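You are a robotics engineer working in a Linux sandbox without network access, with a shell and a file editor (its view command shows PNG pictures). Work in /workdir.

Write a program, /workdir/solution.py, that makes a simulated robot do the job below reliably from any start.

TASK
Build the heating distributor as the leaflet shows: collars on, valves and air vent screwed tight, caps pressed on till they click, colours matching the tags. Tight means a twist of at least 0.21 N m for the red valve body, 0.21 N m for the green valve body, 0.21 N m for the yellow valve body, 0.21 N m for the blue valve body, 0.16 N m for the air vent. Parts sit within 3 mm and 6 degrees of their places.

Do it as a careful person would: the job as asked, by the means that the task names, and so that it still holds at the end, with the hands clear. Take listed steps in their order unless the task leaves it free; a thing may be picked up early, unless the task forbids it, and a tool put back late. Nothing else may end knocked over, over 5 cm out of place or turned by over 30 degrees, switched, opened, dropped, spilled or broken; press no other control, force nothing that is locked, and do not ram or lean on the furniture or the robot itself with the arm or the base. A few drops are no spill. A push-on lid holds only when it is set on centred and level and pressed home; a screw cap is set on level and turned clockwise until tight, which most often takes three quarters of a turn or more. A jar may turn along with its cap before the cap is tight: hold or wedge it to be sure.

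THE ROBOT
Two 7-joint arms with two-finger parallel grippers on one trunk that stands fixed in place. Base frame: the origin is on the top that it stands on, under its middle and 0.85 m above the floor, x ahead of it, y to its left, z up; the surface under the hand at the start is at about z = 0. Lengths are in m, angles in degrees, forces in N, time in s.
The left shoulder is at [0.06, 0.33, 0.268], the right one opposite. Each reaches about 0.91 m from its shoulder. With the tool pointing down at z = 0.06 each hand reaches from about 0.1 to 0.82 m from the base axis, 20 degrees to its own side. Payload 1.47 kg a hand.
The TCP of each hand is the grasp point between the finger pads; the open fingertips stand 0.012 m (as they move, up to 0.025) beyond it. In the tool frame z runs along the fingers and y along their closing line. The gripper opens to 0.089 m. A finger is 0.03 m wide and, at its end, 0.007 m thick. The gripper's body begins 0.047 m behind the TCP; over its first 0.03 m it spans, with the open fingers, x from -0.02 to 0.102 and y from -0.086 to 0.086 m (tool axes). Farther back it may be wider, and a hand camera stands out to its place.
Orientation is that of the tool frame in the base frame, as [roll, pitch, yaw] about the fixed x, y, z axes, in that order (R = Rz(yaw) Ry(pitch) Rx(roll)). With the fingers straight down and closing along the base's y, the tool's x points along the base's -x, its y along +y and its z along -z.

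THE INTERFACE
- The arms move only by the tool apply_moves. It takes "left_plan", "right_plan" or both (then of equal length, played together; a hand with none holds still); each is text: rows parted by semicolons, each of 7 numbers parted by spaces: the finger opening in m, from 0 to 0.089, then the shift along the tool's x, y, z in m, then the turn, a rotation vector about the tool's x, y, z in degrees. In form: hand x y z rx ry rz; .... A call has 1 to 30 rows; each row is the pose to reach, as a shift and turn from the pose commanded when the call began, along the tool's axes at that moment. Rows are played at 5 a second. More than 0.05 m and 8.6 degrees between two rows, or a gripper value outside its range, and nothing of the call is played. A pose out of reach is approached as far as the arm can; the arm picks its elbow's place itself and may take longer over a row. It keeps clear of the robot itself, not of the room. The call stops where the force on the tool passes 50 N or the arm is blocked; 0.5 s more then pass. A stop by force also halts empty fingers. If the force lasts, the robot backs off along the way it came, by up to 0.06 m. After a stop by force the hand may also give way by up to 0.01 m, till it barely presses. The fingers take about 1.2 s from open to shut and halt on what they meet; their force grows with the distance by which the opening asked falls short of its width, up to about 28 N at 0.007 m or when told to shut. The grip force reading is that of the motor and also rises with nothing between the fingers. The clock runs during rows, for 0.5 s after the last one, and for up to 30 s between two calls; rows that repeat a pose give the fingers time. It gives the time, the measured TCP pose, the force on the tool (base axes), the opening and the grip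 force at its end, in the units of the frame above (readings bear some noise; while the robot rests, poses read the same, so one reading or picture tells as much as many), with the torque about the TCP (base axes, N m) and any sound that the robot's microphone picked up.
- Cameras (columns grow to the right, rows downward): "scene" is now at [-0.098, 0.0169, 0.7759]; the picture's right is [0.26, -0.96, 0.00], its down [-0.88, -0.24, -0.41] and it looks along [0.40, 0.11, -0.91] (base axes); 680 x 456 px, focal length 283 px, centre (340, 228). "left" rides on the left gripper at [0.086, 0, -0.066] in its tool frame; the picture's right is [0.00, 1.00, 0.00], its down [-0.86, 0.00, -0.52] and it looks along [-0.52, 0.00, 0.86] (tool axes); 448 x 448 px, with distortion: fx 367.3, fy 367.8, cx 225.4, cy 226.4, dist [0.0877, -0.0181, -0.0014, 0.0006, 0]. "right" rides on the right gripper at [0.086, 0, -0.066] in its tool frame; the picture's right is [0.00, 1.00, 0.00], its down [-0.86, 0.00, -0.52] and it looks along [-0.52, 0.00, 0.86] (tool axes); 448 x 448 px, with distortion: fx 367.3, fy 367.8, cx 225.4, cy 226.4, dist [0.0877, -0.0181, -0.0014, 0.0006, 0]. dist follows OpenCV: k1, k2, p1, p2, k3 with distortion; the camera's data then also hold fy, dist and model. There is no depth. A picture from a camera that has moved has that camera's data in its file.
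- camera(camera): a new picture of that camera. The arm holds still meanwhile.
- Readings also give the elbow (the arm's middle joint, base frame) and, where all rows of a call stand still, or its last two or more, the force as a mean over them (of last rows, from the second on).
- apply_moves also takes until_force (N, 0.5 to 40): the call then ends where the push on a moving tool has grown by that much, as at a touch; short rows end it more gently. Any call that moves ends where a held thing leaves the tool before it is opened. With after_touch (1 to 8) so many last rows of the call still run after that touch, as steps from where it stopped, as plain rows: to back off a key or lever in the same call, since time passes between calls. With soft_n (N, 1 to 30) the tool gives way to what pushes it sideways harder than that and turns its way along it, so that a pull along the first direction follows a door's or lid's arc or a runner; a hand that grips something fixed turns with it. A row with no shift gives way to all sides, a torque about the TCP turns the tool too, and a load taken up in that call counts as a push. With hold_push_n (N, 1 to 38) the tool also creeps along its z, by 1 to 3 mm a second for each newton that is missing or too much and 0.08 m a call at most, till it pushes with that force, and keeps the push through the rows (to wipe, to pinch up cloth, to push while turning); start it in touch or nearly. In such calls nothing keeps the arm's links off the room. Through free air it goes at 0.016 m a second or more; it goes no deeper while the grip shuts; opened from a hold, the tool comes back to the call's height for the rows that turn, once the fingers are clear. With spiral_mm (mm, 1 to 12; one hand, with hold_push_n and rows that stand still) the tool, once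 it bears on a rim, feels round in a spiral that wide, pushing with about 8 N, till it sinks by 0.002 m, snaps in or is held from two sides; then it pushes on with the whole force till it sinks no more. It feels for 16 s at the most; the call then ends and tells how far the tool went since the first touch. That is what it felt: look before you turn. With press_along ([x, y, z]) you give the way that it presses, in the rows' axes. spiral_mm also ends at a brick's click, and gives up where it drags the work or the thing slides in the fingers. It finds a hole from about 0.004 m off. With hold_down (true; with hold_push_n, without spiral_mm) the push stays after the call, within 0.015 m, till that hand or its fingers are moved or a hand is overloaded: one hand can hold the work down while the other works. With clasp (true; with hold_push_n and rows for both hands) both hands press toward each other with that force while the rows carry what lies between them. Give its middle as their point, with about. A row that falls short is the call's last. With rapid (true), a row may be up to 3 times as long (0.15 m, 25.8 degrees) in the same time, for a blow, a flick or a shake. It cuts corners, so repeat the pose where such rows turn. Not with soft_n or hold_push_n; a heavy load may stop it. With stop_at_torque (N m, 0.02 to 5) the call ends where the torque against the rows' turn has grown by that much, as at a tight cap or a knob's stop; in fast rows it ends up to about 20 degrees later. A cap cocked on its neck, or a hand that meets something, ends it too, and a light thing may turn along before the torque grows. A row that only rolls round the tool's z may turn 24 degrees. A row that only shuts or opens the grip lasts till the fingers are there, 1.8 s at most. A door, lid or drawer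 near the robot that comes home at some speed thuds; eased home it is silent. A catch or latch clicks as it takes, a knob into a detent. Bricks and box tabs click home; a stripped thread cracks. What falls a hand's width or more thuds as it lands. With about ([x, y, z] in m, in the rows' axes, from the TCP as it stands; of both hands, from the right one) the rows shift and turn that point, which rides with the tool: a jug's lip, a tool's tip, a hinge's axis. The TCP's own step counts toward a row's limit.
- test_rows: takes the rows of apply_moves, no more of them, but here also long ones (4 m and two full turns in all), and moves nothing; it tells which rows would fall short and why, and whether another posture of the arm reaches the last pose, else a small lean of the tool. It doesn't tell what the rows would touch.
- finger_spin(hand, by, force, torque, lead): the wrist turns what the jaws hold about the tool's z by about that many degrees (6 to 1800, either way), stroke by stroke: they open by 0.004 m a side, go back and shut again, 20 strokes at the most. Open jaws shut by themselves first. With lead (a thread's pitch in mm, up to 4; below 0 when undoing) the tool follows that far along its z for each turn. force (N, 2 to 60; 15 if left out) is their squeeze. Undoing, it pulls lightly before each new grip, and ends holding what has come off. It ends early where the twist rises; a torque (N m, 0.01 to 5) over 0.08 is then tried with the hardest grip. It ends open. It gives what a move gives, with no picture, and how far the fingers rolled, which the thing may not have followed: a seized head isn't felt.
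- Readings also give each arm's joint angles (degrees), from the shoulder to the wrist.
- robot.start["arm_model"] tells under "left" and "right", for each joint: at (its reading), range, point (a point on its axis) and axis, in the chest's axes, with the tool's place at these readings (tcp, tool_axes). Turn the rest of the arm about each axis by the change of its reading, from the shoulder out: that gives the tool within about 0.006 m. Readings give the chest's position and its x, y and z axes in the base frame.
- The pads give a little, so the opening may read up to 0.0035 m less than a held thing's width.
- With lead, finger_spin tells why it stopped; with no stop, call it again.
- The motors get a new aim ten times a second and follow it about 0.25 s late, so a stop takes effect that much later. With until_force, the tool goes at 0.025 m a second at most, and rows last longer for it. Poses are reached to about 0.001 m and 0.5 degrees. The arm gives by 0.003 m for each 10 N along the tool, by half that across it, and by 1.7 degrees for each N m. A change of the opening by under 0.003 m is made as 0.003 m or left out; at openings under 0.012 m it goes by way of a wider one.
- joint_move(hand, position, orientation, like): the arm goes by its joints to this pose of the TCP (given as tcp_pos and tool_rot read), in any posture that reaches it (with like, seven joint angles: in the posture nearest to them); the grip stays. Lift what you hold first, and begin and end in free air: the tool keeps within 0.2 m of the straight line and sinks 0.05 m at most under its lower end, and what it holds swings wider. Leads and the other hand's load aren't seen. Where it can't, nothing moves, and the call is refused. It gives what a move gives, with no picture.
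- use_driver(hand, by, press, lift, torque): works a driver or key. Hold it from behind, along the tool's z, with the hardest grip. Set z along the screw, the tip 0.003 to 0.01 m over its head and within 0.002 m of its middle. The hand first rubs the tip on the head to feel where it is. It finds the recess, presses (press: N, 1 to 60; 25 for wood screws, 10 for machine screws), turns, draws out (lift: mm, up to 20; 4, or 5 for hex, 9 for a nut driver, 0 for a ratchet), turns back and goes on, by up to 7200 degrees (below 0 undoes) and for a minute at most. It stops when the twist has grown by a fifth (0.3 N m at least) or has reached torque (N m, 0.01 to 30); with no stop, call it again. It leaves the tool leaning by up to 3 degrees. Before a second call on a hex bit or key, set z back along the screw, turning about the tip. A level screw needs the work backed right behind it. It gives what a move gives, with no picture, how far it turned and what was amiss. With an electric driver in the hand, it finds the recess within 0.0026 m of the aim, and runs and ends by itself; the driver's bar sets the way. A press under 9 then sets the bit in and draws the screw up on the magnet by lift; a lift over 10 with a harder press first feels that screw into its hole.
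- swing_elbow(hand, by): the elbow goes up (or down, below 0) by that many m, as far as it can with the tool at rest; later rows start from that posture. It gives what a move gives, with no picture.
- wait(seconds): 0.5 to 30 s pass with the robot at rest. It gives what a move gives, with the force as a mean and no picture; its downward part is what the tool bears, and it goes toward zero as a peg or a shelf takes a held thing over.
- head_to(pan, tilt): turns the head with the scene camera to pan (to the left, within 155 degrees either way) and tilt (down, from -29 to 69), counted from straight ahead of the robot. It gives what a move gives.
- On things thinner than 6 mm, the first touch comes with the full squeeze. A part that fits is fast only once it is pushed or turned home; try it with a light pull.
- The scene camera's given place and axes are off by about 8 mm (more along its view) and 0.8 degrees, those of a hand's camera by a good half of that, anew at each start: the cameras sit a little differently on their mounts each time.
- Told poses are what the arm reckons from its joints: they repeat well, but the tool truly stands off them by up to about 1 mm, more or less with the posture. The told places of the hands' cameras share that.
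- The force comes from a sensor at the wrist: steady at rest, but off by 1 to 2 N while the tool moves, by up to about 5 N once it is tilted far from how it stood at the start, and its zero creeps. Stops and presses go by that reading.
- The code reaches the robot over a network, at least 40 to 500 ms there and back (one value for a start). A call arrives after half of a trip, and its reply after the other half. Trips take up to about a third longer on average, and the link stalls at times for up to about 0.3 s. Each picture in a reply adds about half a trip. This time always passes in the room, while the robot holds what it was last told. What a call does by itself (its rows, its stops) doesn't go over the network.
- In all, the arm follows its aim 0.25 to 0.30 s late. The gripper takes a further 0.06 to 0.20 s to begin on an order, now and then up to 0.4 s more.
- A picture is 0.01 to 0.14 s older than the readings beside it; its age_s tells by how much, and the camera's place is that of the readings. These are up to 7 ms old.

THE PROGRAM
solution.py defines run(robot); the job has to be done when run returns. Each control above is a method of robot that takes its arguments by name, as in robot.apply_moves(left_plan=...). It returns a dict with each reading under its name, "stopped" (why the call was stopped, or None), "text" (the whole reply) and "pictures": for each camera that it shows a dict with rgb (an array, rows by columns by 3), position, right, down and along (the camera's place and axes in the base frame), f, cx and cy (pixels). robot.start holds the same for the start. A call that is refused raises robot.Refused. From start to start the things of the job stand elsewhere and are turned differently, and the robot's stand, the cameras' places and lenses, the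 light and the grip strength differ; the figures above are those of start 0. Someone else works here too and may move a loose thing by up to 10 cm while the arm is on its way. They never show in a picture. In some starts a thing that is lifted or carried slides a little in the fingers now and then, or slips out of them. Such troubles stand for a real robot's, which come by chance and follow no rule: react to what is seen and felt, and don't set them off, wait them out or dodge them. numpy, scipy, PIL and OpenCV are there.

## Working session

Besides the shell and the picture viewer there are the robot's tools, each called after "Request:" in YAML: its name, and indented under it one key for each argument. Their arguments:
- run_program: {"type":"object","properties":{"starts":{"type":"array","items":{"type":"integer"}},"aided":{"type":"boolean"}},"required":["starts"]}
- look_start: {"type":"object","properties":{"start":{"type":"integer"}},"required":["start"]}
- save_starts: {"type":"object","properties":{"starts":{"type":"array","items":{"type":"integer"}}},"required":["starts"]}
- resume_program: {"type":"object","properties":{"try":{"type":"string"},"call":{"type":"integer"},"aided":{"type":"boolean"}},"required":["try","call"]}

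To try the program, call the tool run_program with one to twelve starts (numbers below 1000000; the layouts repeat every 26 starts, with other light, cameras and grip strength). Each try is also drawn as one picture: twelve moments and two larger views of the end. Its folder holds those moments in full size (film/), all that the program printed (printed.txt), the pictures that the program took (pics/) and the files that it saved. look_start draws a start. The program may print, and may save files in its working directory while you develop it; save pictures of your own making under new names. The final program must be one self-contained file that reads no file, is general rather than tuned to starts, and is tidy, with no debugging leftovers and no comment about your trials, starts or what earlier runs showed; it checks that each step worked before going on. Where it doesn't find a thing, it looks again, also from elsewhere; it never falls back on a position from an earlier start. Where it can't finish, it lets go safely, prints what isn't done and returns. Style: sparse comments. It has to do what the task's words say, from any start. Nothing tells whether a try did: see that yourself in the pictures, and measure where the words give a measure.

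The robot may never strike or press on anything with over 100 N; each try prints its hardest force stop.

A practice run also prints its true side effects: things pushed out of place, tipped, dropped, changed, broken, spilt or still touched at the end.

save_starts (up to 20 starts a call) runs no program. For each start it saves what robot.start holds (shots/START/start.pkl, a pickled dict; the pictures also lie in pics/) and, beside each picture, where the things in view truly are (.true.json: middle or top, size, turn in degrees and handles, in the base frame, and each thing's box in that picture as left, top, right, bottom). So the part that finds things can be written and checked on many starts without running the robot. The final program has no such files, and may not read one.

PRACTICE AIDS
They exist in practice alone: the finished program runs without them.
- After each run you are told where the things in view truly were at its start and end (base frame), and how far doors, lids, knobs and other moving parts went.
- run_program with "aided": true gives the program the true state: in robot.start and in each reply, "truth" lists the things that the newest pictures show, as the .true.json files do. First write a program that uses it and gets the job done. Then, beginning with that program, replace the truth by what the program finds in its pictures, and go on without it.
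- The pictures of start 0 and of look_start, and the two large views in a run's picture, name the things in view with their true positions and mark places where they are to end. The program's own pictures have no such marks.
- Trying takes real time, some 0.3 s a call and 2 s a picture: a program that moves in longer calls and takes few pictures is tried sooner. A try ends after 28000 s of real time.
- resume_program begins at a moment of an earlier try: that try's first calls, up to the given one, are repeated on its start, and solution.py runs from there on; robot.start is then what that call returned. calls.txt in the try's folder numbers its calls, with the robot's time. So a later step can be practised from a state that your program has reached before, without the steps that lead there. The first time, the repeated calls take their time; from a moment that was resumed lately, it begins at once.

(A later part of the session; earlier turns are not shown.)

```bash
cd /workdir; cat src/a_geom* src/b_arm*
```

```text
"""Builds the heating distributor: collars, valve bodies, air vent, caps."""
from collections import namedtuple
from functools import cached_property
from itertools import permutations, product

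import cv2
import numpy as np
from scipy.spatial.transform import Rotation

# ---------------------------------------------------------------- geometry

X, Y, Z = np.eye(3)
DOWN = np.diag([-1.0, 1.0, -1.0])


def vec(*values):
    return np.array(values, float)


def unit(v):
    return v / (np.linalg.norm(v, axis=-1, keepdims=True) + 1e-12)


def turn(axis, degrees):
    return Rotation.from_rotvec(np.multiply(axis, degrees), degrees=True).as_matrix()


def rotvec(R):
    return Rotation.from_matrix(R).as_rotvec(degrees=True)


def bearing(v):
    return np.degrees(np.arctan2(v[1], v[0]))


def wrap(angle, period=360):
    return (angle + period / 2) % period - period / 2


def angle_between(a, b):
    return np.degrees(np.arccos(np.clip(unit(a) @ unit(b), -1, 1)))


def aligning(a, b):
    """The least turn that takes one direction to the other."""
    return turn(unit(np.cross(a, b)), angle_between(a, b))


def flat_distance(a, b):
    return np.hypot(a[0] - b[0], a[1] - b[1])


class Pose:
    def __init__(self, p=(0, 0, 0), R=np.eye(3)):
        self.p, self.R = np.array(p, float), np.array(R, float)

    def __matmul__(self, other):
        return Pose(self.p + self.R @ other.p, self.R @ other.R)

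    def __call__(self, points):
        return np.asarray(points) @ self.R.T + self.p

    def __add__(self, shift):
        return Pose(self.p + shift, self.R)

    @property
    def inverse(self):
        return Pose(-self.p @ self.R, self.R.T)

    @property
    def axis(self):
        return self.R[:, 2]


def tool_axes(heading, tilt=0.0, lean=0.0):
    """Fingers down, the camera looking towards heading; a positive tilt raises the camera."""
    return turn(Z, heading) @ turn(Y, tilt) @ turn(X, lean) @ DOWN


def heading_of(tool):
    return bearing(tool.R[:, 1]) - 90


# A box or, if round, a cylinder about its z.
Solid = namedtuple("Solid", "pose half round")


def box(low, high, frame=Pose()):
    low, high = vec(*low), vec(*high)
    return Solid(frame @ Pose((low + high) / 2), (high - low) / 2, False)


def cylinder(radius, z0, z1, frame):
    return Solid(frame @ Pose((0, 0, (z0 + z1) / 2)), vec(radius, radius, (z1 - z0) / 2), True)


def clearances(balls, solids):
    """The gap between each solid and each set of balls (sets, balls, x y z radius)."""
    gaps = np.full((len(solids), len(balls)), 0.05)
    low, high = (balls[..., :3] - balls[..., 3:]).min(1), (balls[..., :3] + balls[..., 3:]).max(1)
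    for gap, solid in zip(gaps, solids):
        reach = np.abs(solid.pose.R) @ solid.half + 0.03
        sets = np.flatnonzero(((low < solid.pose.p + reach) & (high > solid.pose.p - reach)).all(1))
        if not len(sets):
            continue
        which, near = np.nonzero((np.abs(balls[sets, :, :3] - solid.pose.p) < reach + balls[sets, :, 3:]).all(2))
        which, near = sets[which], balls[sets[which], near]
        d = np.abs((near[:, :3] - solid.pose.p) @ solid.pose.R)
        if solid.round:
            d = np.c_[np.hypot(d[:, 0], d[:, 1]) - solid.half[0], d[:, 2] - solid.half[2]]
        else:
            d = d - solid.half
        distance = np.linalg.norm(np.maximum(d, 0), axis=1) + np.minimum(d.max(1), 0)
        np.minimum.at(gap, which, distance - near[:, 3])
    return gaps


def clearance(balls, solids):
    return clearances(balls, solids).min(0)


def ball_gap(a, b):
    d = np.linalg.norm(a[:, :, None, :3] - b[:, None, :, :3], axis=-1)
    return (d - a[:, :, None, 3] - b[:, None, :, 3]).min((1, 2))


def moved_balls(pose, balls):
    return np.c_[pose(balls[:, :3]), balls[:, 3]]


# ---------------------------------------------------------------- the robot

OPEN = 0.089
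CAMERA_AT = vec(0.086, 0, -0.066)
CAMERA_ALONG = vec(-0.5174, 0, 0.8557)
CAMERA_DIP = 58.85
PARKED = vec(11, -34, -42, 116, -22, 90)


class Trouble(Exception):
    """A step did not work out; the caller looks again and tries anew."""


class Refusal(Trouble):
    """The robot declined a call, and nothing moved."""


def fingertip(opening):
    """How far the fingertips stand beyond the TCP."""
    return np.interp(opening, [0, 0.03, 0.045, 0.06, OPEN], [0.025, 0.025, 0.0238, 0.0215, 0.0125])


def finger_balls(opening):
    tip, inner = fingertip(opening), opening / 2
    balls = []
    for side in (-1, 1):
        for x in (-0.0135, -0.0068, 0, 0.0068, 0.0135):
            for out, back in ((0.0015, 0.0015), (0.0055, 0.0015), (0.0035, 0.008), (0.0105, 0.0145)):
                balls.append((x, side * (inner + out), tip - back, 0.002 if back != 0.008 else 0.004))
        for x in (-0.009, 0, 0.009):
            balls += [(x, side * (inner + 0.006), tip - back, 0.0075) for back in (0.02, 0.03, 0.04)]
        knuckle = vec(0, side * (inner + 0.011), tip - 0.046)
        elbow = vec(0, side * (0.046 + 0.37 * opening), -0.046 - 0.22 * opening)
        balls += [(*(knuckle + k * (elbow - knuckle)), 0.013) for k in (0, 0.33, 0.66, 1)]
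    return np.array(balls)


BODY_BALLS = np.array(
    [(0, y, -0.068, 0.027) for y in (-0.03, -0.01, 0.01, 0.03)]
    + [(0, y, z, r) for y in (-0.018, 0.018) for z, r in ((-0.095, 0.038), (-0.125, 0.042))]
    + [(0, 0, z, 0.047) for z in (-0.155, -0.185)]
    + [(x, y, z, 0.012) for x, z in ((0.094, -0.066), (0.102, -0.080), (0.078, -0.075), (0.087, -0.089))
       for y in (-0.011, 0.011)]
    + [(0.07, 0, -0.098, 0.012), (0.05, 0, -0.112, 0.012)]
    + [(-0.051, y, z, 0.014) for y in (-0.011, 0.011) for z in (-0.087, -0.107)])


def hand_balls(opening):
    return np.vstack([finger_balls(opening), BODY_BALLS])


def hand_room(poses, opening, solids):
    """The hand's least gap to the solids and to the table, at each pose."""
    hand = hand_balls(opening)
    centres = hand[:, :3] @ vec(*(pose.R.T for pose in poses)) + vec(*(pose.p for pose in poses))[:, None]
    balls = np.concatenate([centres, np.broadcast_to(hand[:, 3:], (len(poses), len(hand), 1))], 2)
    return np.minimum(clearance(balls, solids), (balls[..., 2] - hand[:, 3])[:, hand[:, 3] > 0.01].min(1) - 0.008)


def backed(pose, z):
    """The tool drawn back along its fingers to this height."""
    return pose + pose.axis * (z - pose.p[2]) / pose.axis[2]


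def look_pose(target, distance, heading, dip):
    R = tool_axes(heading, dip - CAMERA_DIP)
    return Pose(target - R @ (distance * CAMERA_ALONG + CAMERA_AT), R)


class Chain:
    """Kinematics and outline of one arm, for many postures at once."""

    def __init__(self, model, chest):
        self.q0, self.limits = np.array(model["at"]), np.array(model["range"])
        self.points, self.axes = np.array(model["point"]) + chest, unit(np.array(model["axis"]))
        self.tool = Pose(model["tcp"] + chest, Rotation.from_matrix(np.array(model["tool_axes"]).T).as_matrix())
        self.cross = np.cross(self.axes[:, None], -np.eye(3)[None])
        shoulder, _, upper, elbow, wrist, _, flange = self.points
        a = self.axes
        fore = wrist + a[4] * ((elbow - wrist) @ a[4])
        hand = flange + a[6] * ((wrist - flange) @ a[6])

        def along(p, q, radius, steps, side=np.zeros(3)):
            return [(*(p + k * (q - p) + out * side), radius) for k, out in steps]

        # The joint housings stand out to one side, the opposite one on the left arm.
        side = -np.sign(shoulder[1]) * a
        self.links = [np.array(link) for link in (
            along(shoulder * vec(1, 1, 0), shoulder, 0.058, [(k, 0) for k in (0.1, 0.28, 0.46, 0.64, 0.82, 1)]),
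            along(shoulder, upper, 0.056, [(0, 0.04), (0, 0.095), (0.2, 0.08), (0.4, 0.04), (0.55, 0), (0.75, 0)], side[1]),
            along(upper, elbow, 0.054, [(0.3, 0), (1, 0), (1, 0.02)], -side[3]),
            along(elbow, fore, 0.05, [(0, 0.07), (0.6, 0.07)], -side[3])
            + along(fore, wrist, 0.052, [(0.1, 0.045), (0.22, 0.01), (0.36, 0), (0.5, 0)], -side[3]),
            along(fore, wrist, 0.046, [(0.62, 0), (0.74, 0.025), (0.87, 0.055), (1, 0.06)], side[5]),
            along(wrist, hand, 0.05, [(0, 0), (0.5, 0), (1, 0)]) + along(hand, flange, 0.047, [(0.45, 0)]))]
        self.shoulder = shoulder

    def frames(self, q):
        R, t = np.broadcast_to(np.eye(3), (len(q), 3, 3)), np.zeros((len(q), 3))
        frames = []
        for point, K, a in zip(self.points, self.cross, np.radians(q - self.q0).T[:, :, None, None]):
            joint = R @ point + t
            R = R @ (np.eye(3) + np.sin(a) * K + (1 - np.cos(a)) * (K @ K))
            t = joint - R @ point
            frames.append((R, t, joint))
        return frames

    def tool_at(self, frames):
        R, t, _ = frames[-1]
        return R @ self.tool.p + t, R @ self.tool.R

    def pose(self, q):
        p, R = self.tool_at(self.frames(q[None]))
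        return Pose(p[0], R[0])

    def solve(self, pose, seeds, rounds=40):
        """Postures near the seeds, and which of them reach the pose (one for all, or one for each)."""
        q = np.array(seeds, float)
        aim_p, aim_R = np.broadcast_to(pose.p, (len(q), 3)), np.broadcast_to(pose.R, (len(q), 3, 3))
        off = np.ones(len(q), bool)
        for _ in range(rounds):
            rows = np.flatnonzero(off)
            frames = self.frames(q[rows])
            p, R = self.tool_at(frames)
            error = np.c_[aim_p[rows] - p, 0.3 * Rotation.from_matrix(aim_R[rows] @ R.transpose(0, 2, 1)).as_rotvec()]
            off[rows] = np.linalg.norm(error, axis=1) > 5e-4
            if not off.any():
                break
            axes = np.stack([f[0] @ a for f, a in zip(frames, self.axes)], 1)
            arms = p[:, None] - np.stack([f[2] for f in frames], 1)
            J = np.concatenate([np.cross(axes, arms), 0.3 * axes], 2)
            step = np.degrees(J @ np.linalg.solve(J.transpose(0, 2, 1) @ J + 2e-4 * np.eye(6), error[:, :, None]))[..., 0]
            q[rows] += step * np.minimum(1, 25 / (np.abs(step).max(1, keepdims=True) + 1e-9))
            q[:, 6] = wrap(q[:, 6])
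            q[:, :6] = np.clip(q[:, :6], self.limits[:6, 0] + 4, self.limits[:6, 1] - 4)
        return q, ~off & (np.abs(q[:, 6]) < self.limits[6, 1] - 4)

    def balls(self, q, tool_balls):
        """The balls of each link and, last, those of the hand."""
        frames = self.frames(q)
        placed = []
        for (R, t, _), link in zip(frames, self.links + [moved_balls(self.tool, tool_balls)]):
            centres = link[:, :3] @ R.transpose(0, 2, 1) + t[:, None]
            placed.append(np.concatenate([centres, np.broadcast_to(link[:, 3:], (len(q), len(link), 1))], 2))
        return placed
```

```bash
cd /workdir; cat src/c_move*
```

```text
Way = namedtuple("Way", "cost index pose posture")


class Arm:
    """One arm: its readings, its clearances and its moves."""

    WEIGHTS = vec(1, 1, 1, 0.8, 0.6, 0.6, 0.25)

    def __init__(self, link, side):
        self.link, self.side = link, side
        self.chain = Chain(link.robot.start["arm_model"][side], np.array(link.reading["chest position"]))
        self.opening, self.mount = OPEN, Mount()
        self.held = self.other = None
        self.gripped = 0
        self.random = np.random.default_rng(0)
        self.parked = np.concatenate(self.chain.balls(np.r_[PARKED, 0][None], BODY_BALLS), 1)

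    def read(self, name):
        return np.array(self.link.reading[f"{self.side}_{name}"], float)

    @property
    def pose(self):
        return Pose(self.read("tcp_pos"), Rotation.from_euler("xyz", self.read("tool_rot"), degrees=True).as_matrix())

    @property
    def q(self):
        q, there = self.chain.solve(self.pose, [self.read("joint angles")], 4)
        return q[0] if there[0] else self.read("joint angles")

    @property
    def balls(self):
        return np.concatenate(self.chain.balls(self.read("joint angles")[None], BODY_BALLS), 1)

    @property
    def load(self):
        return self.held.balls(0.016) if self.held else np.zeros((0, 4))

    @property
    def width(self):
        return float(self.read("opening"))

    @property
    def holds_upright(self):
        return (self.pose @ self.held.pose).axis[2] > 0.9

    @property
    def lost_hold(self):
        return self.held is not None and self.width < 0.5 * self.gripped

    @property
    def twist(self):
        """The torque against a clockwise turn, seen from above."""
        return self.read("ft_torque")[2]

    def gaps(self, q, solids, hand=True, later=False):
        """Room to spare in each posture: to each solid, the table, the arm itself and the other arm (later, parked)."""
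        tool = np.vstack([hand_balls(self.width), self.load])
        links = self.chain.balls(q, np.vstack([BODY_BALLS, tool[::4]]))
        arm = np.concatenate(links[1:6], 1)
        gaps = [clearances(arm, solids) - 0.012, (arm[..., 2] - arm[..., 3]).min(1) - 0.025,
                ball_gap(np.concatenate(links[4:], 1), np.concatenate(links[:2], 1)) - 0.008,
                ball_gap(np.concatenate([arm, links[6]], 1), self.other.parked if later else self.other.balls) - 0.022]
        if hand:
            gaps.append(clearances(self.chain.balls(q, tool)[6], solids))
        return np.vstack(gaps)

    def awkwardness(self, q):
        slack = np.minimum(q - self.chain.limits[:, 0], self.chain.limits[:, 1] - q)
        return (2 * np.maximum(18 - slack, 0).sum(1) + 2 * np.maximum(20 - q[:, 5], 0)
                + np.maximum(np.abs(q[:, [1, 2, 4]]) - (70, 70, 80), 0).sum(1))

    def tracks(self, paths):
        """Runs of postures through these short paths of poses, and the path that each belongs to."""
        tries = int(np.clip(400 // len(paths), 5, 20))
        index = np.repeat(np.arange(len(paths)), tries)
        q = vec(0, -35, 0, 120, 0, 85, 0) + np.outer(self.random.uniform(-75, 75, len(index)), (1, 0, -0.8, 0, -0.5, 0, 0))
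        q += self.random.normal(size=q.shape) * (10, 20, 10, 10, 15, 10, 80)
        q[:, 0] += vec(*(bearing(path[0].p - self.chain.shoulder) for path in paths))[index] * self.chain.axes[0, 2]
        q[::tries], track = self.q, []
        for poses in zip(*paths):
            aim = Pose(vec(*(pose.p for pose in poses))[index], vec(*(pose.R for pose in poses))[index])
            solved, there = self.chain.solve(aim, q)
            if track:
                there &= np.abs(solved - q).max(1) < 70
            track, index, q = [t[there] for t in track + [solved]], index[there], solved[there]
            if not len(q):
                break
        return track, index

    def strain(self, paths, solids):
        """What each path would cost at a later time; infinite where the arm can't run through it."""
        costs = np.full(len(paths), np.inf)
        track, index = self.tracks(paths) if paths else ([], [])
        if len(index):
            gap = np.min([self.gaps(q, solids, hand=False, later=True) for q in track], (0, 1))
            cost = np.max([self.awkwardness(q) for q in track], 0) + 2500 * np.maximum(0.025 - gap, 0)
            np.minimum.at(costs, index[gap > 0], cost[gap > 0])
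        return costs

    def ways(self, paths, solids, aloft, tolls=0):
        """Clear ways to run through one of these paths, cheapest first.

        The first pose of a path has to be clear of aloft, the others of solids."""
        track, index = self.tracks(paths) if paths else ([], [])
        if not len(index):
            return []
        cost = (np.linalg.norm((track[0] - self.q) * self.WEIGHTS, axis=1) * 0.3 + np.broadcast_to(tolls, len(paths))[index]
                + np.max([self.awkwardness(q) for q in track], 0))
        ways = []
        for rows in np.array_split(np.argsort(cost), len(cost) // 60 + 1):
            gap = np.min([self.gaps(q[rows], solids, hand=False) for q in track], (0, 1))
            free = (gap > 0) & (self.gaps(track[0][rows], aloft) > 0).all(0)
            ways += [Way(cost[i] + 2500 * max(0.025 - g, 0), index[i], paths[index[i]][0], track[0][i])
                     for i, g in zip(rows[free], gap[free])]
            if len(ways) >= 25:
                break
        return sorted(ways, key=lambda way: way.cost)

    def can_follow(self, path, solids):
        """Whether straight moves lead from here through these poses, with the arm clear."""
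        q = self.q[None]
        for pose in path:
            before, (q, there) = q, self.chain.solve(pose, q)
            if not there[0] or np.abs(q - before).max() > 70 or self.gaps(q, solids, hand=False).min() < -0.006:
                return False
        return True

    def raised(self, q, rise):
        pose = self.chain.pose(q)
        higher, there = self.chain.solve(pose + rise * Z, [q])
        return higher[0] if there[0] else q

    def route(self, goal, solids, effort):
        """Postures to pass on the way; nothing is neared more than it is at either end."""
        start = self.q
        least = np.minimum(self.gaps(vec(start, goal), solids).min(1) - 0.002, 0.006 if effort else 0.012)
        least[:len(solids)] = np.minimum(least[:len(solids)], 0.012 - 0.0001 * effort)

        def passable(*stops):
            legs = (np.linspace(a, b, int(np.abs((b - a) * self.WEIGHTS).max() / 2.5) + 3) for a, b in zip(stops, stops[1:]))
            return all((self.gaps(leg, solids).min(1) > least).all() for leg in legs)

        if passable(start, goal):
            return [goal]
        heights, trees = [self.chain.pose(q).p[2] for q in (start, goal)], ([[start]], [[goal]])
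        for level in np.minimum(max(heights) + vec(0, 0.04, 0.09, 0.16), 0.36):
            up, over = (self.raised(q, level - z) for q, z in zip((start, goal), heights))
            if passable(start, up) and passable(over, goal):
                if passable(up, over):
                    return [up, over, goal]
                trees[0].append([start, up])
                trees[1].append([goal, over])
        # Random steps grow from both ends until two of them can be joined.
        for count in range(effort):
            grown, facing = trees[count % 2], trees[1 - count % 2]
            path = grown[self.random.integers(len(grown))]
            steps = path[-1] + (facing[0][0] - path[-1]) * self.random.uniform(-0.1, 0.5, (12, 1)) + self.random.normal(size=(12, 7)) * 14
            steps = np.clip(steps, self.chain.limits[:, 0] + 10, self.chain.limits[:, 1] - 10)
            step = steps[np.argmax(self.gaps(steps, solids).T.clip(max=0.03).sum(1))]
            if passable(path[-1], step):
                grown.append(path + [step])
                other = min(facing, key=lambda other: np.linalg.norm((other[-1] - step) * self.WEIGHTS))
                if passable(step, other[-1]):
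                    return (grown[-1] + other[::-1])[::-1 if count % 2 else 1][1:]
        return None

    def travel(self, ways, solids):
        """Goes to the start of the first way that can be got to, and returns that way."""
        for effort, way in product((0, 40, 200), ways[:3] + ways[3:24:4]):
            route = self.route(way.posture, solids, effort)
            if route is None:
                continue
            here, stops = self.q, []
            for q in route:
                pieces = int(np.ceil((np.abs((q - here) * self.WEIGHTS).max() - 0.5) / 60))
                stops += list(np.linspace(here, q, pieces + 1)[1:])
                here = q
            try:
                for i, q in enumerate(stops):
                    self.swing(way.pose if i == len(stops) - 1 else self.chain.pose(q), q)
                return way
            except Refusal:
                continue
        raise Trouble(f"no clear way for the {self.side} arm")

    def swing(self, pose, posture):
        if self.link.call("joint_move", hand=self.side, position=pose.p.tolist(), like=posture.tolist(),
                          orientation=Rotation.from_matrix(pose.R).as_euler("xyz", degrees=True).tolist())["stopped"]:
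            raise Trouble(f"the {self.side} arm was stopped on its way")

    def play(self, rows, **options):
        """Rows of opening, shift and turn; tells whether the call ended early."""
        plan = ";".join(" ".join(f"{v:.5f}" for v in row) for row in rows)
        self.opening = rows[-1][0]
        return bool(self.link.call("apply_moves", **{f"{self.side}_plan": plan}, **options)["stopped"])

    def slide(self, pose, step=0.02, opening=None, **options):
        """A straight move of the tool; tells whether it was stopped."""
        offset = self.pose.inverse @ pose
        spin = rotvec(offset.R)
        count = int(np.clip(np.ceil(max(np.linalg.norm(offset.p) / step, np.linalg.norm(spin) / 7)), 1, 30))
        opening = self.opening if opening is None else opening
        return self.play([np.r_[opening, offset.p * k, spin * k] for k in np.arange(1, count + 1) / count], **options)

    def is_at(self, pose, within, degrees):
        here = self.pose
        return np.linalg.norm(pose.p - here.p) < within and np.linalg.norm(rotvec(here.R.T @ pose.R)) < degrees

    def settle(self, pose, opening=None, within=0.0008):
        for attempt in range(3):
            if self.is_at(pose, within, 0.7) and (attempt or opening is None):
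                return
            if self.slide(pose + 0.35 * bool(attempt) * (self.pose.p - pose.p), 0.015, opening):
                raise Trouble(f"the {self.side} hand met something")
        if not self.is_at(pose, 0.003, 3):
            raise Trouble(f"the {self.side} hand fell short")

    def feel(self, point, slow, force):
        """A straight move that ends at a touch, slowly over its last stretch; tells whether it touched."""
        shift = self.pose.inverse(point)
        length = np.linalg.norm(shift)
        slow = min(slow, length)
        steps = np.r_[np.linspace(0, length - slow, int(np.ceil((length - slow) / 0.03)) + 1)[1:],
                      np.linspace(length - slow, length, int(np.clip(np.ceil(slow / 0.002), 1, 22)) + 1)[1:]]
        return self.play([np.r_[self.opening, unit(shift) * step, 0, 0, 0] for step in steps], until_force=force)

    def rise(self, z):
        pose = self.pose
        if pose.p[2] < z - 0.002 and self.slide(pose + (z - pose.p[2]) * Z, 0.025):
            raise Trouble(f"the {self.side} hand was stopped as it rose")

    def arc(self, solids, opening):
        """How far the hand can roll back and ahead from where it is."""
        rolls = np.arange(-330, 331, 10)
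        q = self.q + np.outer(rolls * np.sign(self.chain.axes[6] @ self.chain.tool.axis), np.eye(7)[6])
        *links, hand = self.chain.balls(q, hand_balls(opening))
        body = hand[:, -len(BODY_BALLS):]
        gap = np.min([clearance(hand, solids), ball_gap(body, np.concatenate(links[:2], 1)), ball_gap(body, self.other.balls) - 0.008], 0)
        barred = (np.abs(q[:, 6]) > self.chain.limits[6, 1] - 12) | (gap < min(0.001, gap[rolls == 0][0] - 0.001))
        return rolls[barred & (rolls < 0)].max(initial=-340) + 10, rolls[barred & (rolls > 0)].min(initial=340) - 10

    def roll(self, degrees, step=23, **options):
        angles = np.linspace(0, degrees, int(np.ceil(abs(degrees) / step)) + 1)[1:]
        return len(angles) > 0 and self.play([(self.opening, 0, 0, 0, 0, 0, angle) for angle in angles], **options)

    def grip(self, opening):
        self.play([np.r_[opening, np.zeros(6)]])

    def look(self):
        view = View(self.link.call("camera", camera=self.side)["pictures"][self.side], self.mount)
        view.block(np.vstack([moved_balls(self.pose, finger_balls(self.width)), self.other.balls[0], self.chain.links[0]]))
        return view


class Link:
    """Calls the robot and keeps its latest readings and what it heard."""

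    def __init__(self, robot):
        self.robot, self.reading, self.heard = robot, robot.start, ""

    def call(self, name, **arguments):
        try:
            reply = getattr(self.robot, name)(**arguments)
        except self.robot.Refused as refusal:
            raise Refusal(f"{name} was refused: {refusal}") from None
        if "left_tcp_pos" in reply:
            self.reading = reply
        self.heard += " ".join(line for line in reply["text"].splitlines() if line.startswith("heard"))
        return reply
```

```bash
cd /workdir; cat src/d_shape* src/e_see*
```

```text
# ---------------------------------------------------------------- shapes

COLOURS = ("red", "green", "yellow", "blue")
STUD_X = (-0.095, -0.037, 0.021, 0.079)
VENT_X = 0.131
FEET_X = (-0.0655, 0.1065)
TUBE_Z, BOSS_Z, STUD_Z, VENT_STUD_Z = 0.042, 0.066, 0.088, 0.08


class Prism:
    """A convex piece between two rings of corners, with points along its edges."""

    def __init__(self, paint, lower, upper, smooth=False):
        self.paint, self.corners = paint, np.vstack([lower, upper])
        after = lambda ring: np.roll(ring, -1, 0)
        sides = unit(np.cross(after(lower) - lower, upper - lower))
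        top = unit(np.cross(lower[1] - lower[0], lower[2] - lower[1]))
        self.normals = np.vstack([sides, top, -top])
        self.levels = (self.normals * np.vstack([lower, upper[0], lower[0]])).sum(1)
        lid = np.tile(top, (len(lower), 1))
        a, b = np.vstack([lower, upper, lower]), np.vstack([after(lower), after(upper), upper])
        faces = np.stack([np.vstack([sides] * 3), np.vstack([-lid, lid, np.roll(sides, 1, 0)])], 1)
        length = np.linalg.norm(b - a, axis=1)
        counts = np.ceil(length / max(0.0025, length.max() / 60)).astype(int)
        edge = np.repeat(np.arange(len(a)), counts)
        share = np.concatenate([(np.arange(n) + 0.5) / n for n in counts])
        self.points = a[edge] + share[:, None] * (b - a)[edge]
        self.steps, self.faces = ((b - a) / counts[:, None])[edge], faces[edge]
        self.soft = smooth & (edge >= 2 * len(lower))

    def hides(self, points, eye):
        room = self.levels - 0.0003 - points @ self.normals.T
        rate = (eye - points) @ self.normals.T
        t = room / np.where(np.abs(rate) < 1e-9, 1e-9, rate)
        return np.where(rate <= -1e-9, t, 0).max(1).clip(0) < np.where(rate > -1e-9, t, 1).min(1)


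def rod(paint, width, z0, z1, frame=Pose(), sides=0, top=None):
    """Round, or with flat sides this far apart, one of them facing x."""
    count = sides or 24
    angles = (np.arange(count) + 0.5) * 2 * np.pi / count
    scale = 0.5 / np.cos(np.pi / count) ** (1 if sides else 0.67)
    rings = [frame(np.c_[w * scale * np.cos(angles), w * scale * np.sin(angles), np.full(count, z)])
             for w, z in ((width, z0), (top or width, z1))]
    return Prism(paint, *rings, smooth=not sides)


def slab(paint, low, high, frame=Pose()):
    ring = [(low[0], low[1]), (high[0], low[1]), (high[0], high[1]), (low[0], high[1])]
    return Prism(paint, *(frame([(*xy, z) for xy in ring]) for z in (low[2], high[2])))


class Shape:
    """The prisms whose edges show and, where they differ, those that hide what lies behind."""

    def __init__(self, prisms, solid=None):
        self.prisms, self.solid = prisms, solid or prisms
        edges = [np.concatenate([getattr(p, name) for p in prisms]) for name in ("points", "steps", "faces", "soft")]
        # A seam where two pieces run into each other doesn't show.
        _, which, counts = np.unique(edges[0].round(6), axis=0, return_inverse=True, return_counts=True)
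        self.points, self.steps, self.faces, self.soft = (values[counts[which.ravel()] == 1] for values in edges)

    def outline(self, eye):
        """Points on the edges that show from the eye, and the stretch of edge each stands for."""
        front = np.einsum("nij,nj->ni", self.faces, eye - self.points) > 0
        shown = np.flatnonzero(front.any(1) & ~(self.soft & front.all(1)))
        for prism in self.solid:
            shown = shown[~prism.hides(self.points[shown], eye)]
        return self.points[shown], self.steps[shown]


def ring(paint, width, bore, height):
    inner = rod(paint, bore, 0, height)
    inner.faces = inner.faces * (-1, -1, 1)
    pieces = []
    for angle in range(0, 360, 30):
        foot = np.array([turn(Z, angle + a)[:, 0] * w / 2 for a, w in ((-17, width), (17, width), (17, bore), (-17, bore))])
        pieces.append(Prism(paint, 1.02 * foot, 1.02 * foot + height * Z))
    return Shape([rod(paint, width, 0, height), inner], pieces)


def tag_pose(x):
    return Pose((x, -0.0235, 0.0408), turn(X, 62))


def bar_prisms(tags):
    along = Pose((0, 0, TUBE_Z), turn(Y, 90))
    prisms = [rod("brass", 0.0352, -0.122, 0.146, along), rod("brass", 0.039, -0.14, -0.122, along, 6),
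              rod("brass", 0.0275, -0.155, -0.14, along), rod("brass", 0.037, 0.146, 0.155, along, 6)]
    for x, tag in zip(STUD_X, tags):
        up, out = Pose((x, 0, 0)), Pose((x, 0, TUBE_Z), turn(X, -90))
        prisms += [rod("brass", 0.031, TUBE_Z, BOSS_Z, up), rod("brass", 0.0182, BOSS_Z, STUD_Z, up, top=0.0166),
                   rod("brass", 0.0196, 0.012, 0.03, out, 6), rod("brass", 0.0134, 0.03, 0.0483, out),
                   slab(tag, (-0.0188, -0.012, -0.001), (0.0188, 0.012, 0), tag_pose(x))]
    up = Pose((VENT_X, 0, 0))
    prisms += [rod("brass", 0.022, TUBE_Z, 0.0653, up), rod("brass", 0.0105, 0.0653, VENT_STUD_Z, up)]
    for x in FEET_X:
        prisms += [rod("steel", 0.0385, x - 0.007, x + 0.007, along),
                   slab("steel", (x - 0.0105, -0.0645, 0), (x + 0.0105, 0.0645, 0.003))]
    return prisms


class Kind:
    """A sort of part. Its frame lies in the middle of its foot, with z along its axis.

    The fingers take it from the height hold upwards, where it is girth wide."""

    def __init__(self, sort, colour, pieces, hold, girth, pitch=0, tight=0, shape=None):
        self.sort, self.colour, self.pieces = sort, colour, pieces
        self.hold, self.girth, self.pitch, self.tight = hold, girth, pitch, tight
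        self.name = f"{colour} {sort}" if colour else sort
        self.height, self.width = max(piece[3] for piece in pieces), max(piece[1] for piece in pieces)
        self.shape = shape or Shape(self.prisms(Pose()))
        self.tip = Shape(self.shape.prisms[-2 if colour else -1:], self.shape.solid)
        self.end_for_end = Pose((0, 0, self.height), turn(Y, 180))

    def prisms(self, frame):
        return [rod(paint, width, z0, z1, frame, *more) for paint, width, z0, z1, *more in self.pieces]


COLLAR = Kind("collar", None, [("black", 0.0305, 0, 0.01)], 0.0015, 0.031, shape=ring("black", 0.0303, 0.0202, 0.0098))
VENT = Kind("air vent", None, [("steel", 0.024, 0, 0.017, 6), ("steel", 0.03, 0.017, 0.046), ("steel", 0.03, 0.046, 0.0495, 0, 0.022),
                               ("black", 0.0085, 0.0495, 0.056)], 0.026, 0.03, 0.002, 0.16)
VALVES = {c: Kind("valve", c, [("brass", 0.0277, 0, 0.0167, 6), (c, 0.027, 0.0167, 0.0333), (c, 0.027, 0.0333, 0.0346, 0, 0.0245),
                               ("brass", 0.0118, 0.0346, 0.046), ("brass", 0.0118, 0.046, 0.047, 0, 0.0091)],
                  0.02, 0.027, 0.002, 0.21) for c in COLOURS}
CAPS = {c: Kind("cap", c, [(c, 0.0303, 0, 0.0233), (c, 0.0303, 0.0233, 0.025, 0, 0.0265)], 0.0095, 0.0297) for c in COLOURS}
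# ---------------------------------------------------------------- pictures


def nudge(x):
    """A pose from a shift and a rotation vector in degrees."""
    return Pose(x[:3], turn(x[3:6], 1))


def ramp(value, none, full):
    return np.clip((value - none) / (full - none), 0, 1)


class Mount:
    """How a hand's camera truly sits, against its told place."""

    def __init__(self):
        self.fix, self.measured = Pose(), False


class View:
    def __init__(self, picture, mount):
        self.mount, self.rgb = mount, picture["rgb"]
        axes = np.array([picture[name] for name in ("right", "down", "along")]).T
        self.told = Pose(picture["position"], Rotation.from_matrix(axes).as_matrix())
        self.focal, self.centre = vec(picture["f"], picture.get("fy", picture["f"])), vec(picture["cx"], picture["cy"])
        self.dist = np.array(picture.get("dist", np.zeros(5)), float)
        self.free = np.zeros(self.rgb.shape[:2], np.uint8)
        self.free[3:-3, 3:-3] = 1

    @property
    def pose(self):
        return self.told @ self.mount.fix

    @cached_property
    def edges(self):
        """Edge strength against that round about, as a vector at twice the angle of the edge's normal."""
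        image = cv2.GaussianBlur(self.rgb.astype(np.float32), (0, 0), 0.7)
        image = image @ np.float32([[0.33, 1.2, 0.5], [0.34, -1.2, 0.5], [0.33, 0, -1]])
        gx, gy = (cv2.Sobel(image, -1, *order, scale=0.125) for order in ((1, 0), (0, 1)))
        xx, xy, yy = (cv2.GaussianBlur((a * b).sum(2), (0, 0), 0.6) for a, b in ((gx, gx), (gx, gy), (gy, gy)))
        level = cv2.GaussianBlur(xx + yy, (0, 0), 4) + 2 * np.median(xx + yy) + 0.5
        return np.float32(np.dstack([xx - yy, 2 * xy]) / level[..., None])

    @cached_property
    def paints(self):
        """How much each pixel looks like each paint, from 0 to 1."""
        image = cv2.GaussianBlur(self.rgb, (0, 0), 0.9)
        size = int(self.scale(self.on_plane(self.centre, 0)) * 0.08 / 8) * 2 + 1
        ground = cv2.resize(cv2.medianBlur(image[::4, ::4].copy(), int(np.clip(size, 9, 61))), image.shape[1::-1])
        (hue, strength, light), (_, ground_strength, ground_light) = (
            cv2.split(cv2.cvtColor((np.float32(i) + 3) / 258, cv2.COLOR_RGB2HSV)) for i in (image, ground))
        shade = np.log(light / ground_light)

        def coloured(middle, width, weakest):
            return ramp(np.abs(wrap(hue - middle)), width + 8, width) * ramp(strength, weakest, weakest + 0.12)

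        gold = coloured(46, 11, 0.22)
        glare = ramp(light, 0.88, 0.97) * ramp(np.abs(hue - 52), 30, 20) * ramp(strength, 0.04, 0.14)
        differs = np.maximum(ramp(np.abs(shade), 0.08, 0.25), ramp(ground_strength - strength, 0.04, 0.11))
        return dict(red=coloured(-4, 11, 0.17), green=coloured(145, 22, 0.14), blue=coloured(222, 10, 0.3),
                    yellow=gold, brass=np.maximum(gold, glare),
                    black=ramp(shade, -0.15, -0.45) * ramp(strength, 0.42, 0.3), steel=differs * ramp(strength, 0.32, 0.22))

    def pixels(self, local):
        """Where points given in the camera's frame show."""
        xy = (local[..., :2] / np.maximum(local[..., 2:], 0.01)).clip(-1.2, 1.2)
        x, y, (k1, k2, p1, p2, k3) = xy[..., 0], xy[..., 1], self.dist
        r = x * x + y * y
        g = 1 + r * (k1 + r * (k2 + r * k3))
        bent = np.stack([x * g + 2 * p1 * x * y + p2 * (r + 2 * x * x), y * g + 2 * p2 * x * y + p1 * (r + 2 * y * y)], -1)
        return bent * self.focal + self.centre

    def project(self, points):
        return self.pixels(self.pose.inverse(points))

    def on_plane(self, uv, z):
        xy = cv2.undistortPoints(((uv - self.centre) / self.focal).reshape(1, 1, 2), np.eye(3), self.dist)
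        pose = self.pose
        ray = pose.R @ np.r_[xy.ravel(), 1]
        return pose.p + ray * (z - pose.p[2]) / min(ray[2], -0.05)

    def scale(self, point):
        """Pixels to the metre at the point."""
        return self.focal[0] / max(self.pose.inverse(point)[2], 0.03)

    def block(self, balls):
        """Marks what lies behind these balls as unseen."""
        local = self.pose.inverse(balls[:, :3])
        for uv, depth, radius in zip(self.pixels(local), local[:, 2], balls[:, 3]):
            if depth > 0.03 and np.abs(uv - self.centre).max() < 400:
                cv2.circle(self.free, tuple(map(int, uv)), int(1.15 * self.focal[0] * radius / depth + 5), 0, -1)

    def shows(self, uv):
        return sample(self.free, uv, cv2.INTER_NEAREST) > 0


def sample(image, uv, method=cv2.INTER_LINEAR):
    grid = np.float32(uv if uv.ndim == 3 else uv[:, None])
    values = cv2.remap(image, grid, None, method)
    return values if uv.ndim == 3 else values[:, 0]


def edge_profiles(view, shape, local, offsets):
    """The shape's visible edge points and, across each, how much the picture looks like such an edge."""
    points, steps = shape.outline(local.inverse.p)
    uv = view.pixels(local(points))
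    tangent = view.pixels(local(points + steps)) - uv
    length = np.linalg.norm(tangent, axis=1)
    keep = view.shows(uv) & (length > 0.3) if len(uv) else []
    if np.sum(keep) < 5:
        return None
    points, uv, normal = points[keep], uv[keep], unit(tangent[keep])[:, ::-1] * (1, -1)
    across = uv[:, None] + offsets[:, None] * normal[:, None]
    double = np.c_[normal[:, 0] ** 2 - normal[:, 1] ** 2, 2 * normal[:, 0] * normal[:, 1]]
    response = np.einsum("nkj,nj->nk", sample(view.edges, across), double).clip(0) * view.shows(across)
    return points, uv, normal, np.minimum(length[keep], 6) / 6, response


def fit(shape, views, place, spread, blurs, start=None):
    """Lays the shape's edges on those of the views; place(x) is its pose in each camera's frame."""
    spread = np.array(spread, float)
    x = np.zeros(len(spread)) if start is None else np.array(start, float)
    for blur in blurs:
        offsets = np.linspace(-1, 1, 29) * (3 * blur + 1)
        poses, probes = place(x), [place(x + 0.01 * d) for d in np.diag(spread)]
        slopes, weights, responses = [], [], []
        for i, view in enumerate(views):
            found = edge_profiles(view, shape, poses[i], offsets)
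            if found:
                points, uv, normal, weight, response = found
                slopes.append(np.stack([((view.pixels(p[i](points)) - uv) * normal).sum(1) * 100 for p in probes], 1))
                weights.append(weight)
                responses.append(response ** 2)
        if not slopes:
            break
        J, weight, response = map(np.concatenate, (slopes, weights, responses))
        step = np.zeros(len(x))
        for _ in range(6):
            window = np.exp(-0.5 * ((offsets - (J @ step)[:, None]) / blur) ** 2) + 1e-9
            mass = (window * response).sum(1) + 1e-9
            trust = weight * mass / (mass + 0.7 * window.sum(1)) / (blur ** 2 + 1) * 0.3
            aim = (window * response) @ offsets / mass
            step = np.linalg.solve(J.T @ (J * trust[:, None]) + np.eye(len(x)), J.T @ (trust * aim) - x / spread)
        x = x + step * spread
    return x


def agreement(shape, view, pose):
    """The share of the shape's visible edges that the picture bears out."""
    found = edge_profiles(view, shape, view.pose.inverse @ pose, vec(-0.6, 0, 0.6))
    return np.average(np.minimum(found[4].max(1) / 1.5, 1), weights=found[3]) if found else 0.0


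def stencil(prisms, pose, project):
    """The corner of the patch that the prisms cover, and where each paint shows in it."""
    corners = [pose(prism.corners) for prism in prisms]
    drawn = np.split(project(np.vstack(corners)), np.cumsum([len(c) for c in corners])[:-1])
    corner = np.floor(np.vstack(drawn).min(0)).astype(int)
    patch = np.zeros(np.ceil(np.vstack(drawn).max(0) - corner + 1).astype(int)[::-1], np.uint8)
    paints = sorted({prism.paint for prism in prisms})
    for i in np.argsort([c[:, 2].max() for c in corners]):
        hull = cv2.convexHull(np.int32((drawn[i] - corner) * 16))
        cv2.fillConvexPoly(patch, hull, paints.index(prisms[i].paint) + 1, shift=4)
    return corner, {paint: np.float32(patch == i + 1) for i, paint in enumerate(paints)}


def window(image, corner, size):
    """A piece of the image, filled up with zeros beyond its borders."""
    return cv2.warpAffine(image, np.float32([[1, 0, -corner[0]], [0, 1, -corner[1]]]), tuple(map(int, size)), flags=cv2.INTER_NEAREST)


def peaks(image, apart, least, most):
    image, found = image.copy(), []
    while len(found) < most:
        _, height, _, where = cv2.minMaxLoc(image)
        if height < least:
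            break
        found.append(vec(*where))
        cv2.circle(image, where, int(apart), float(least) - 1, -1)
    return found
```

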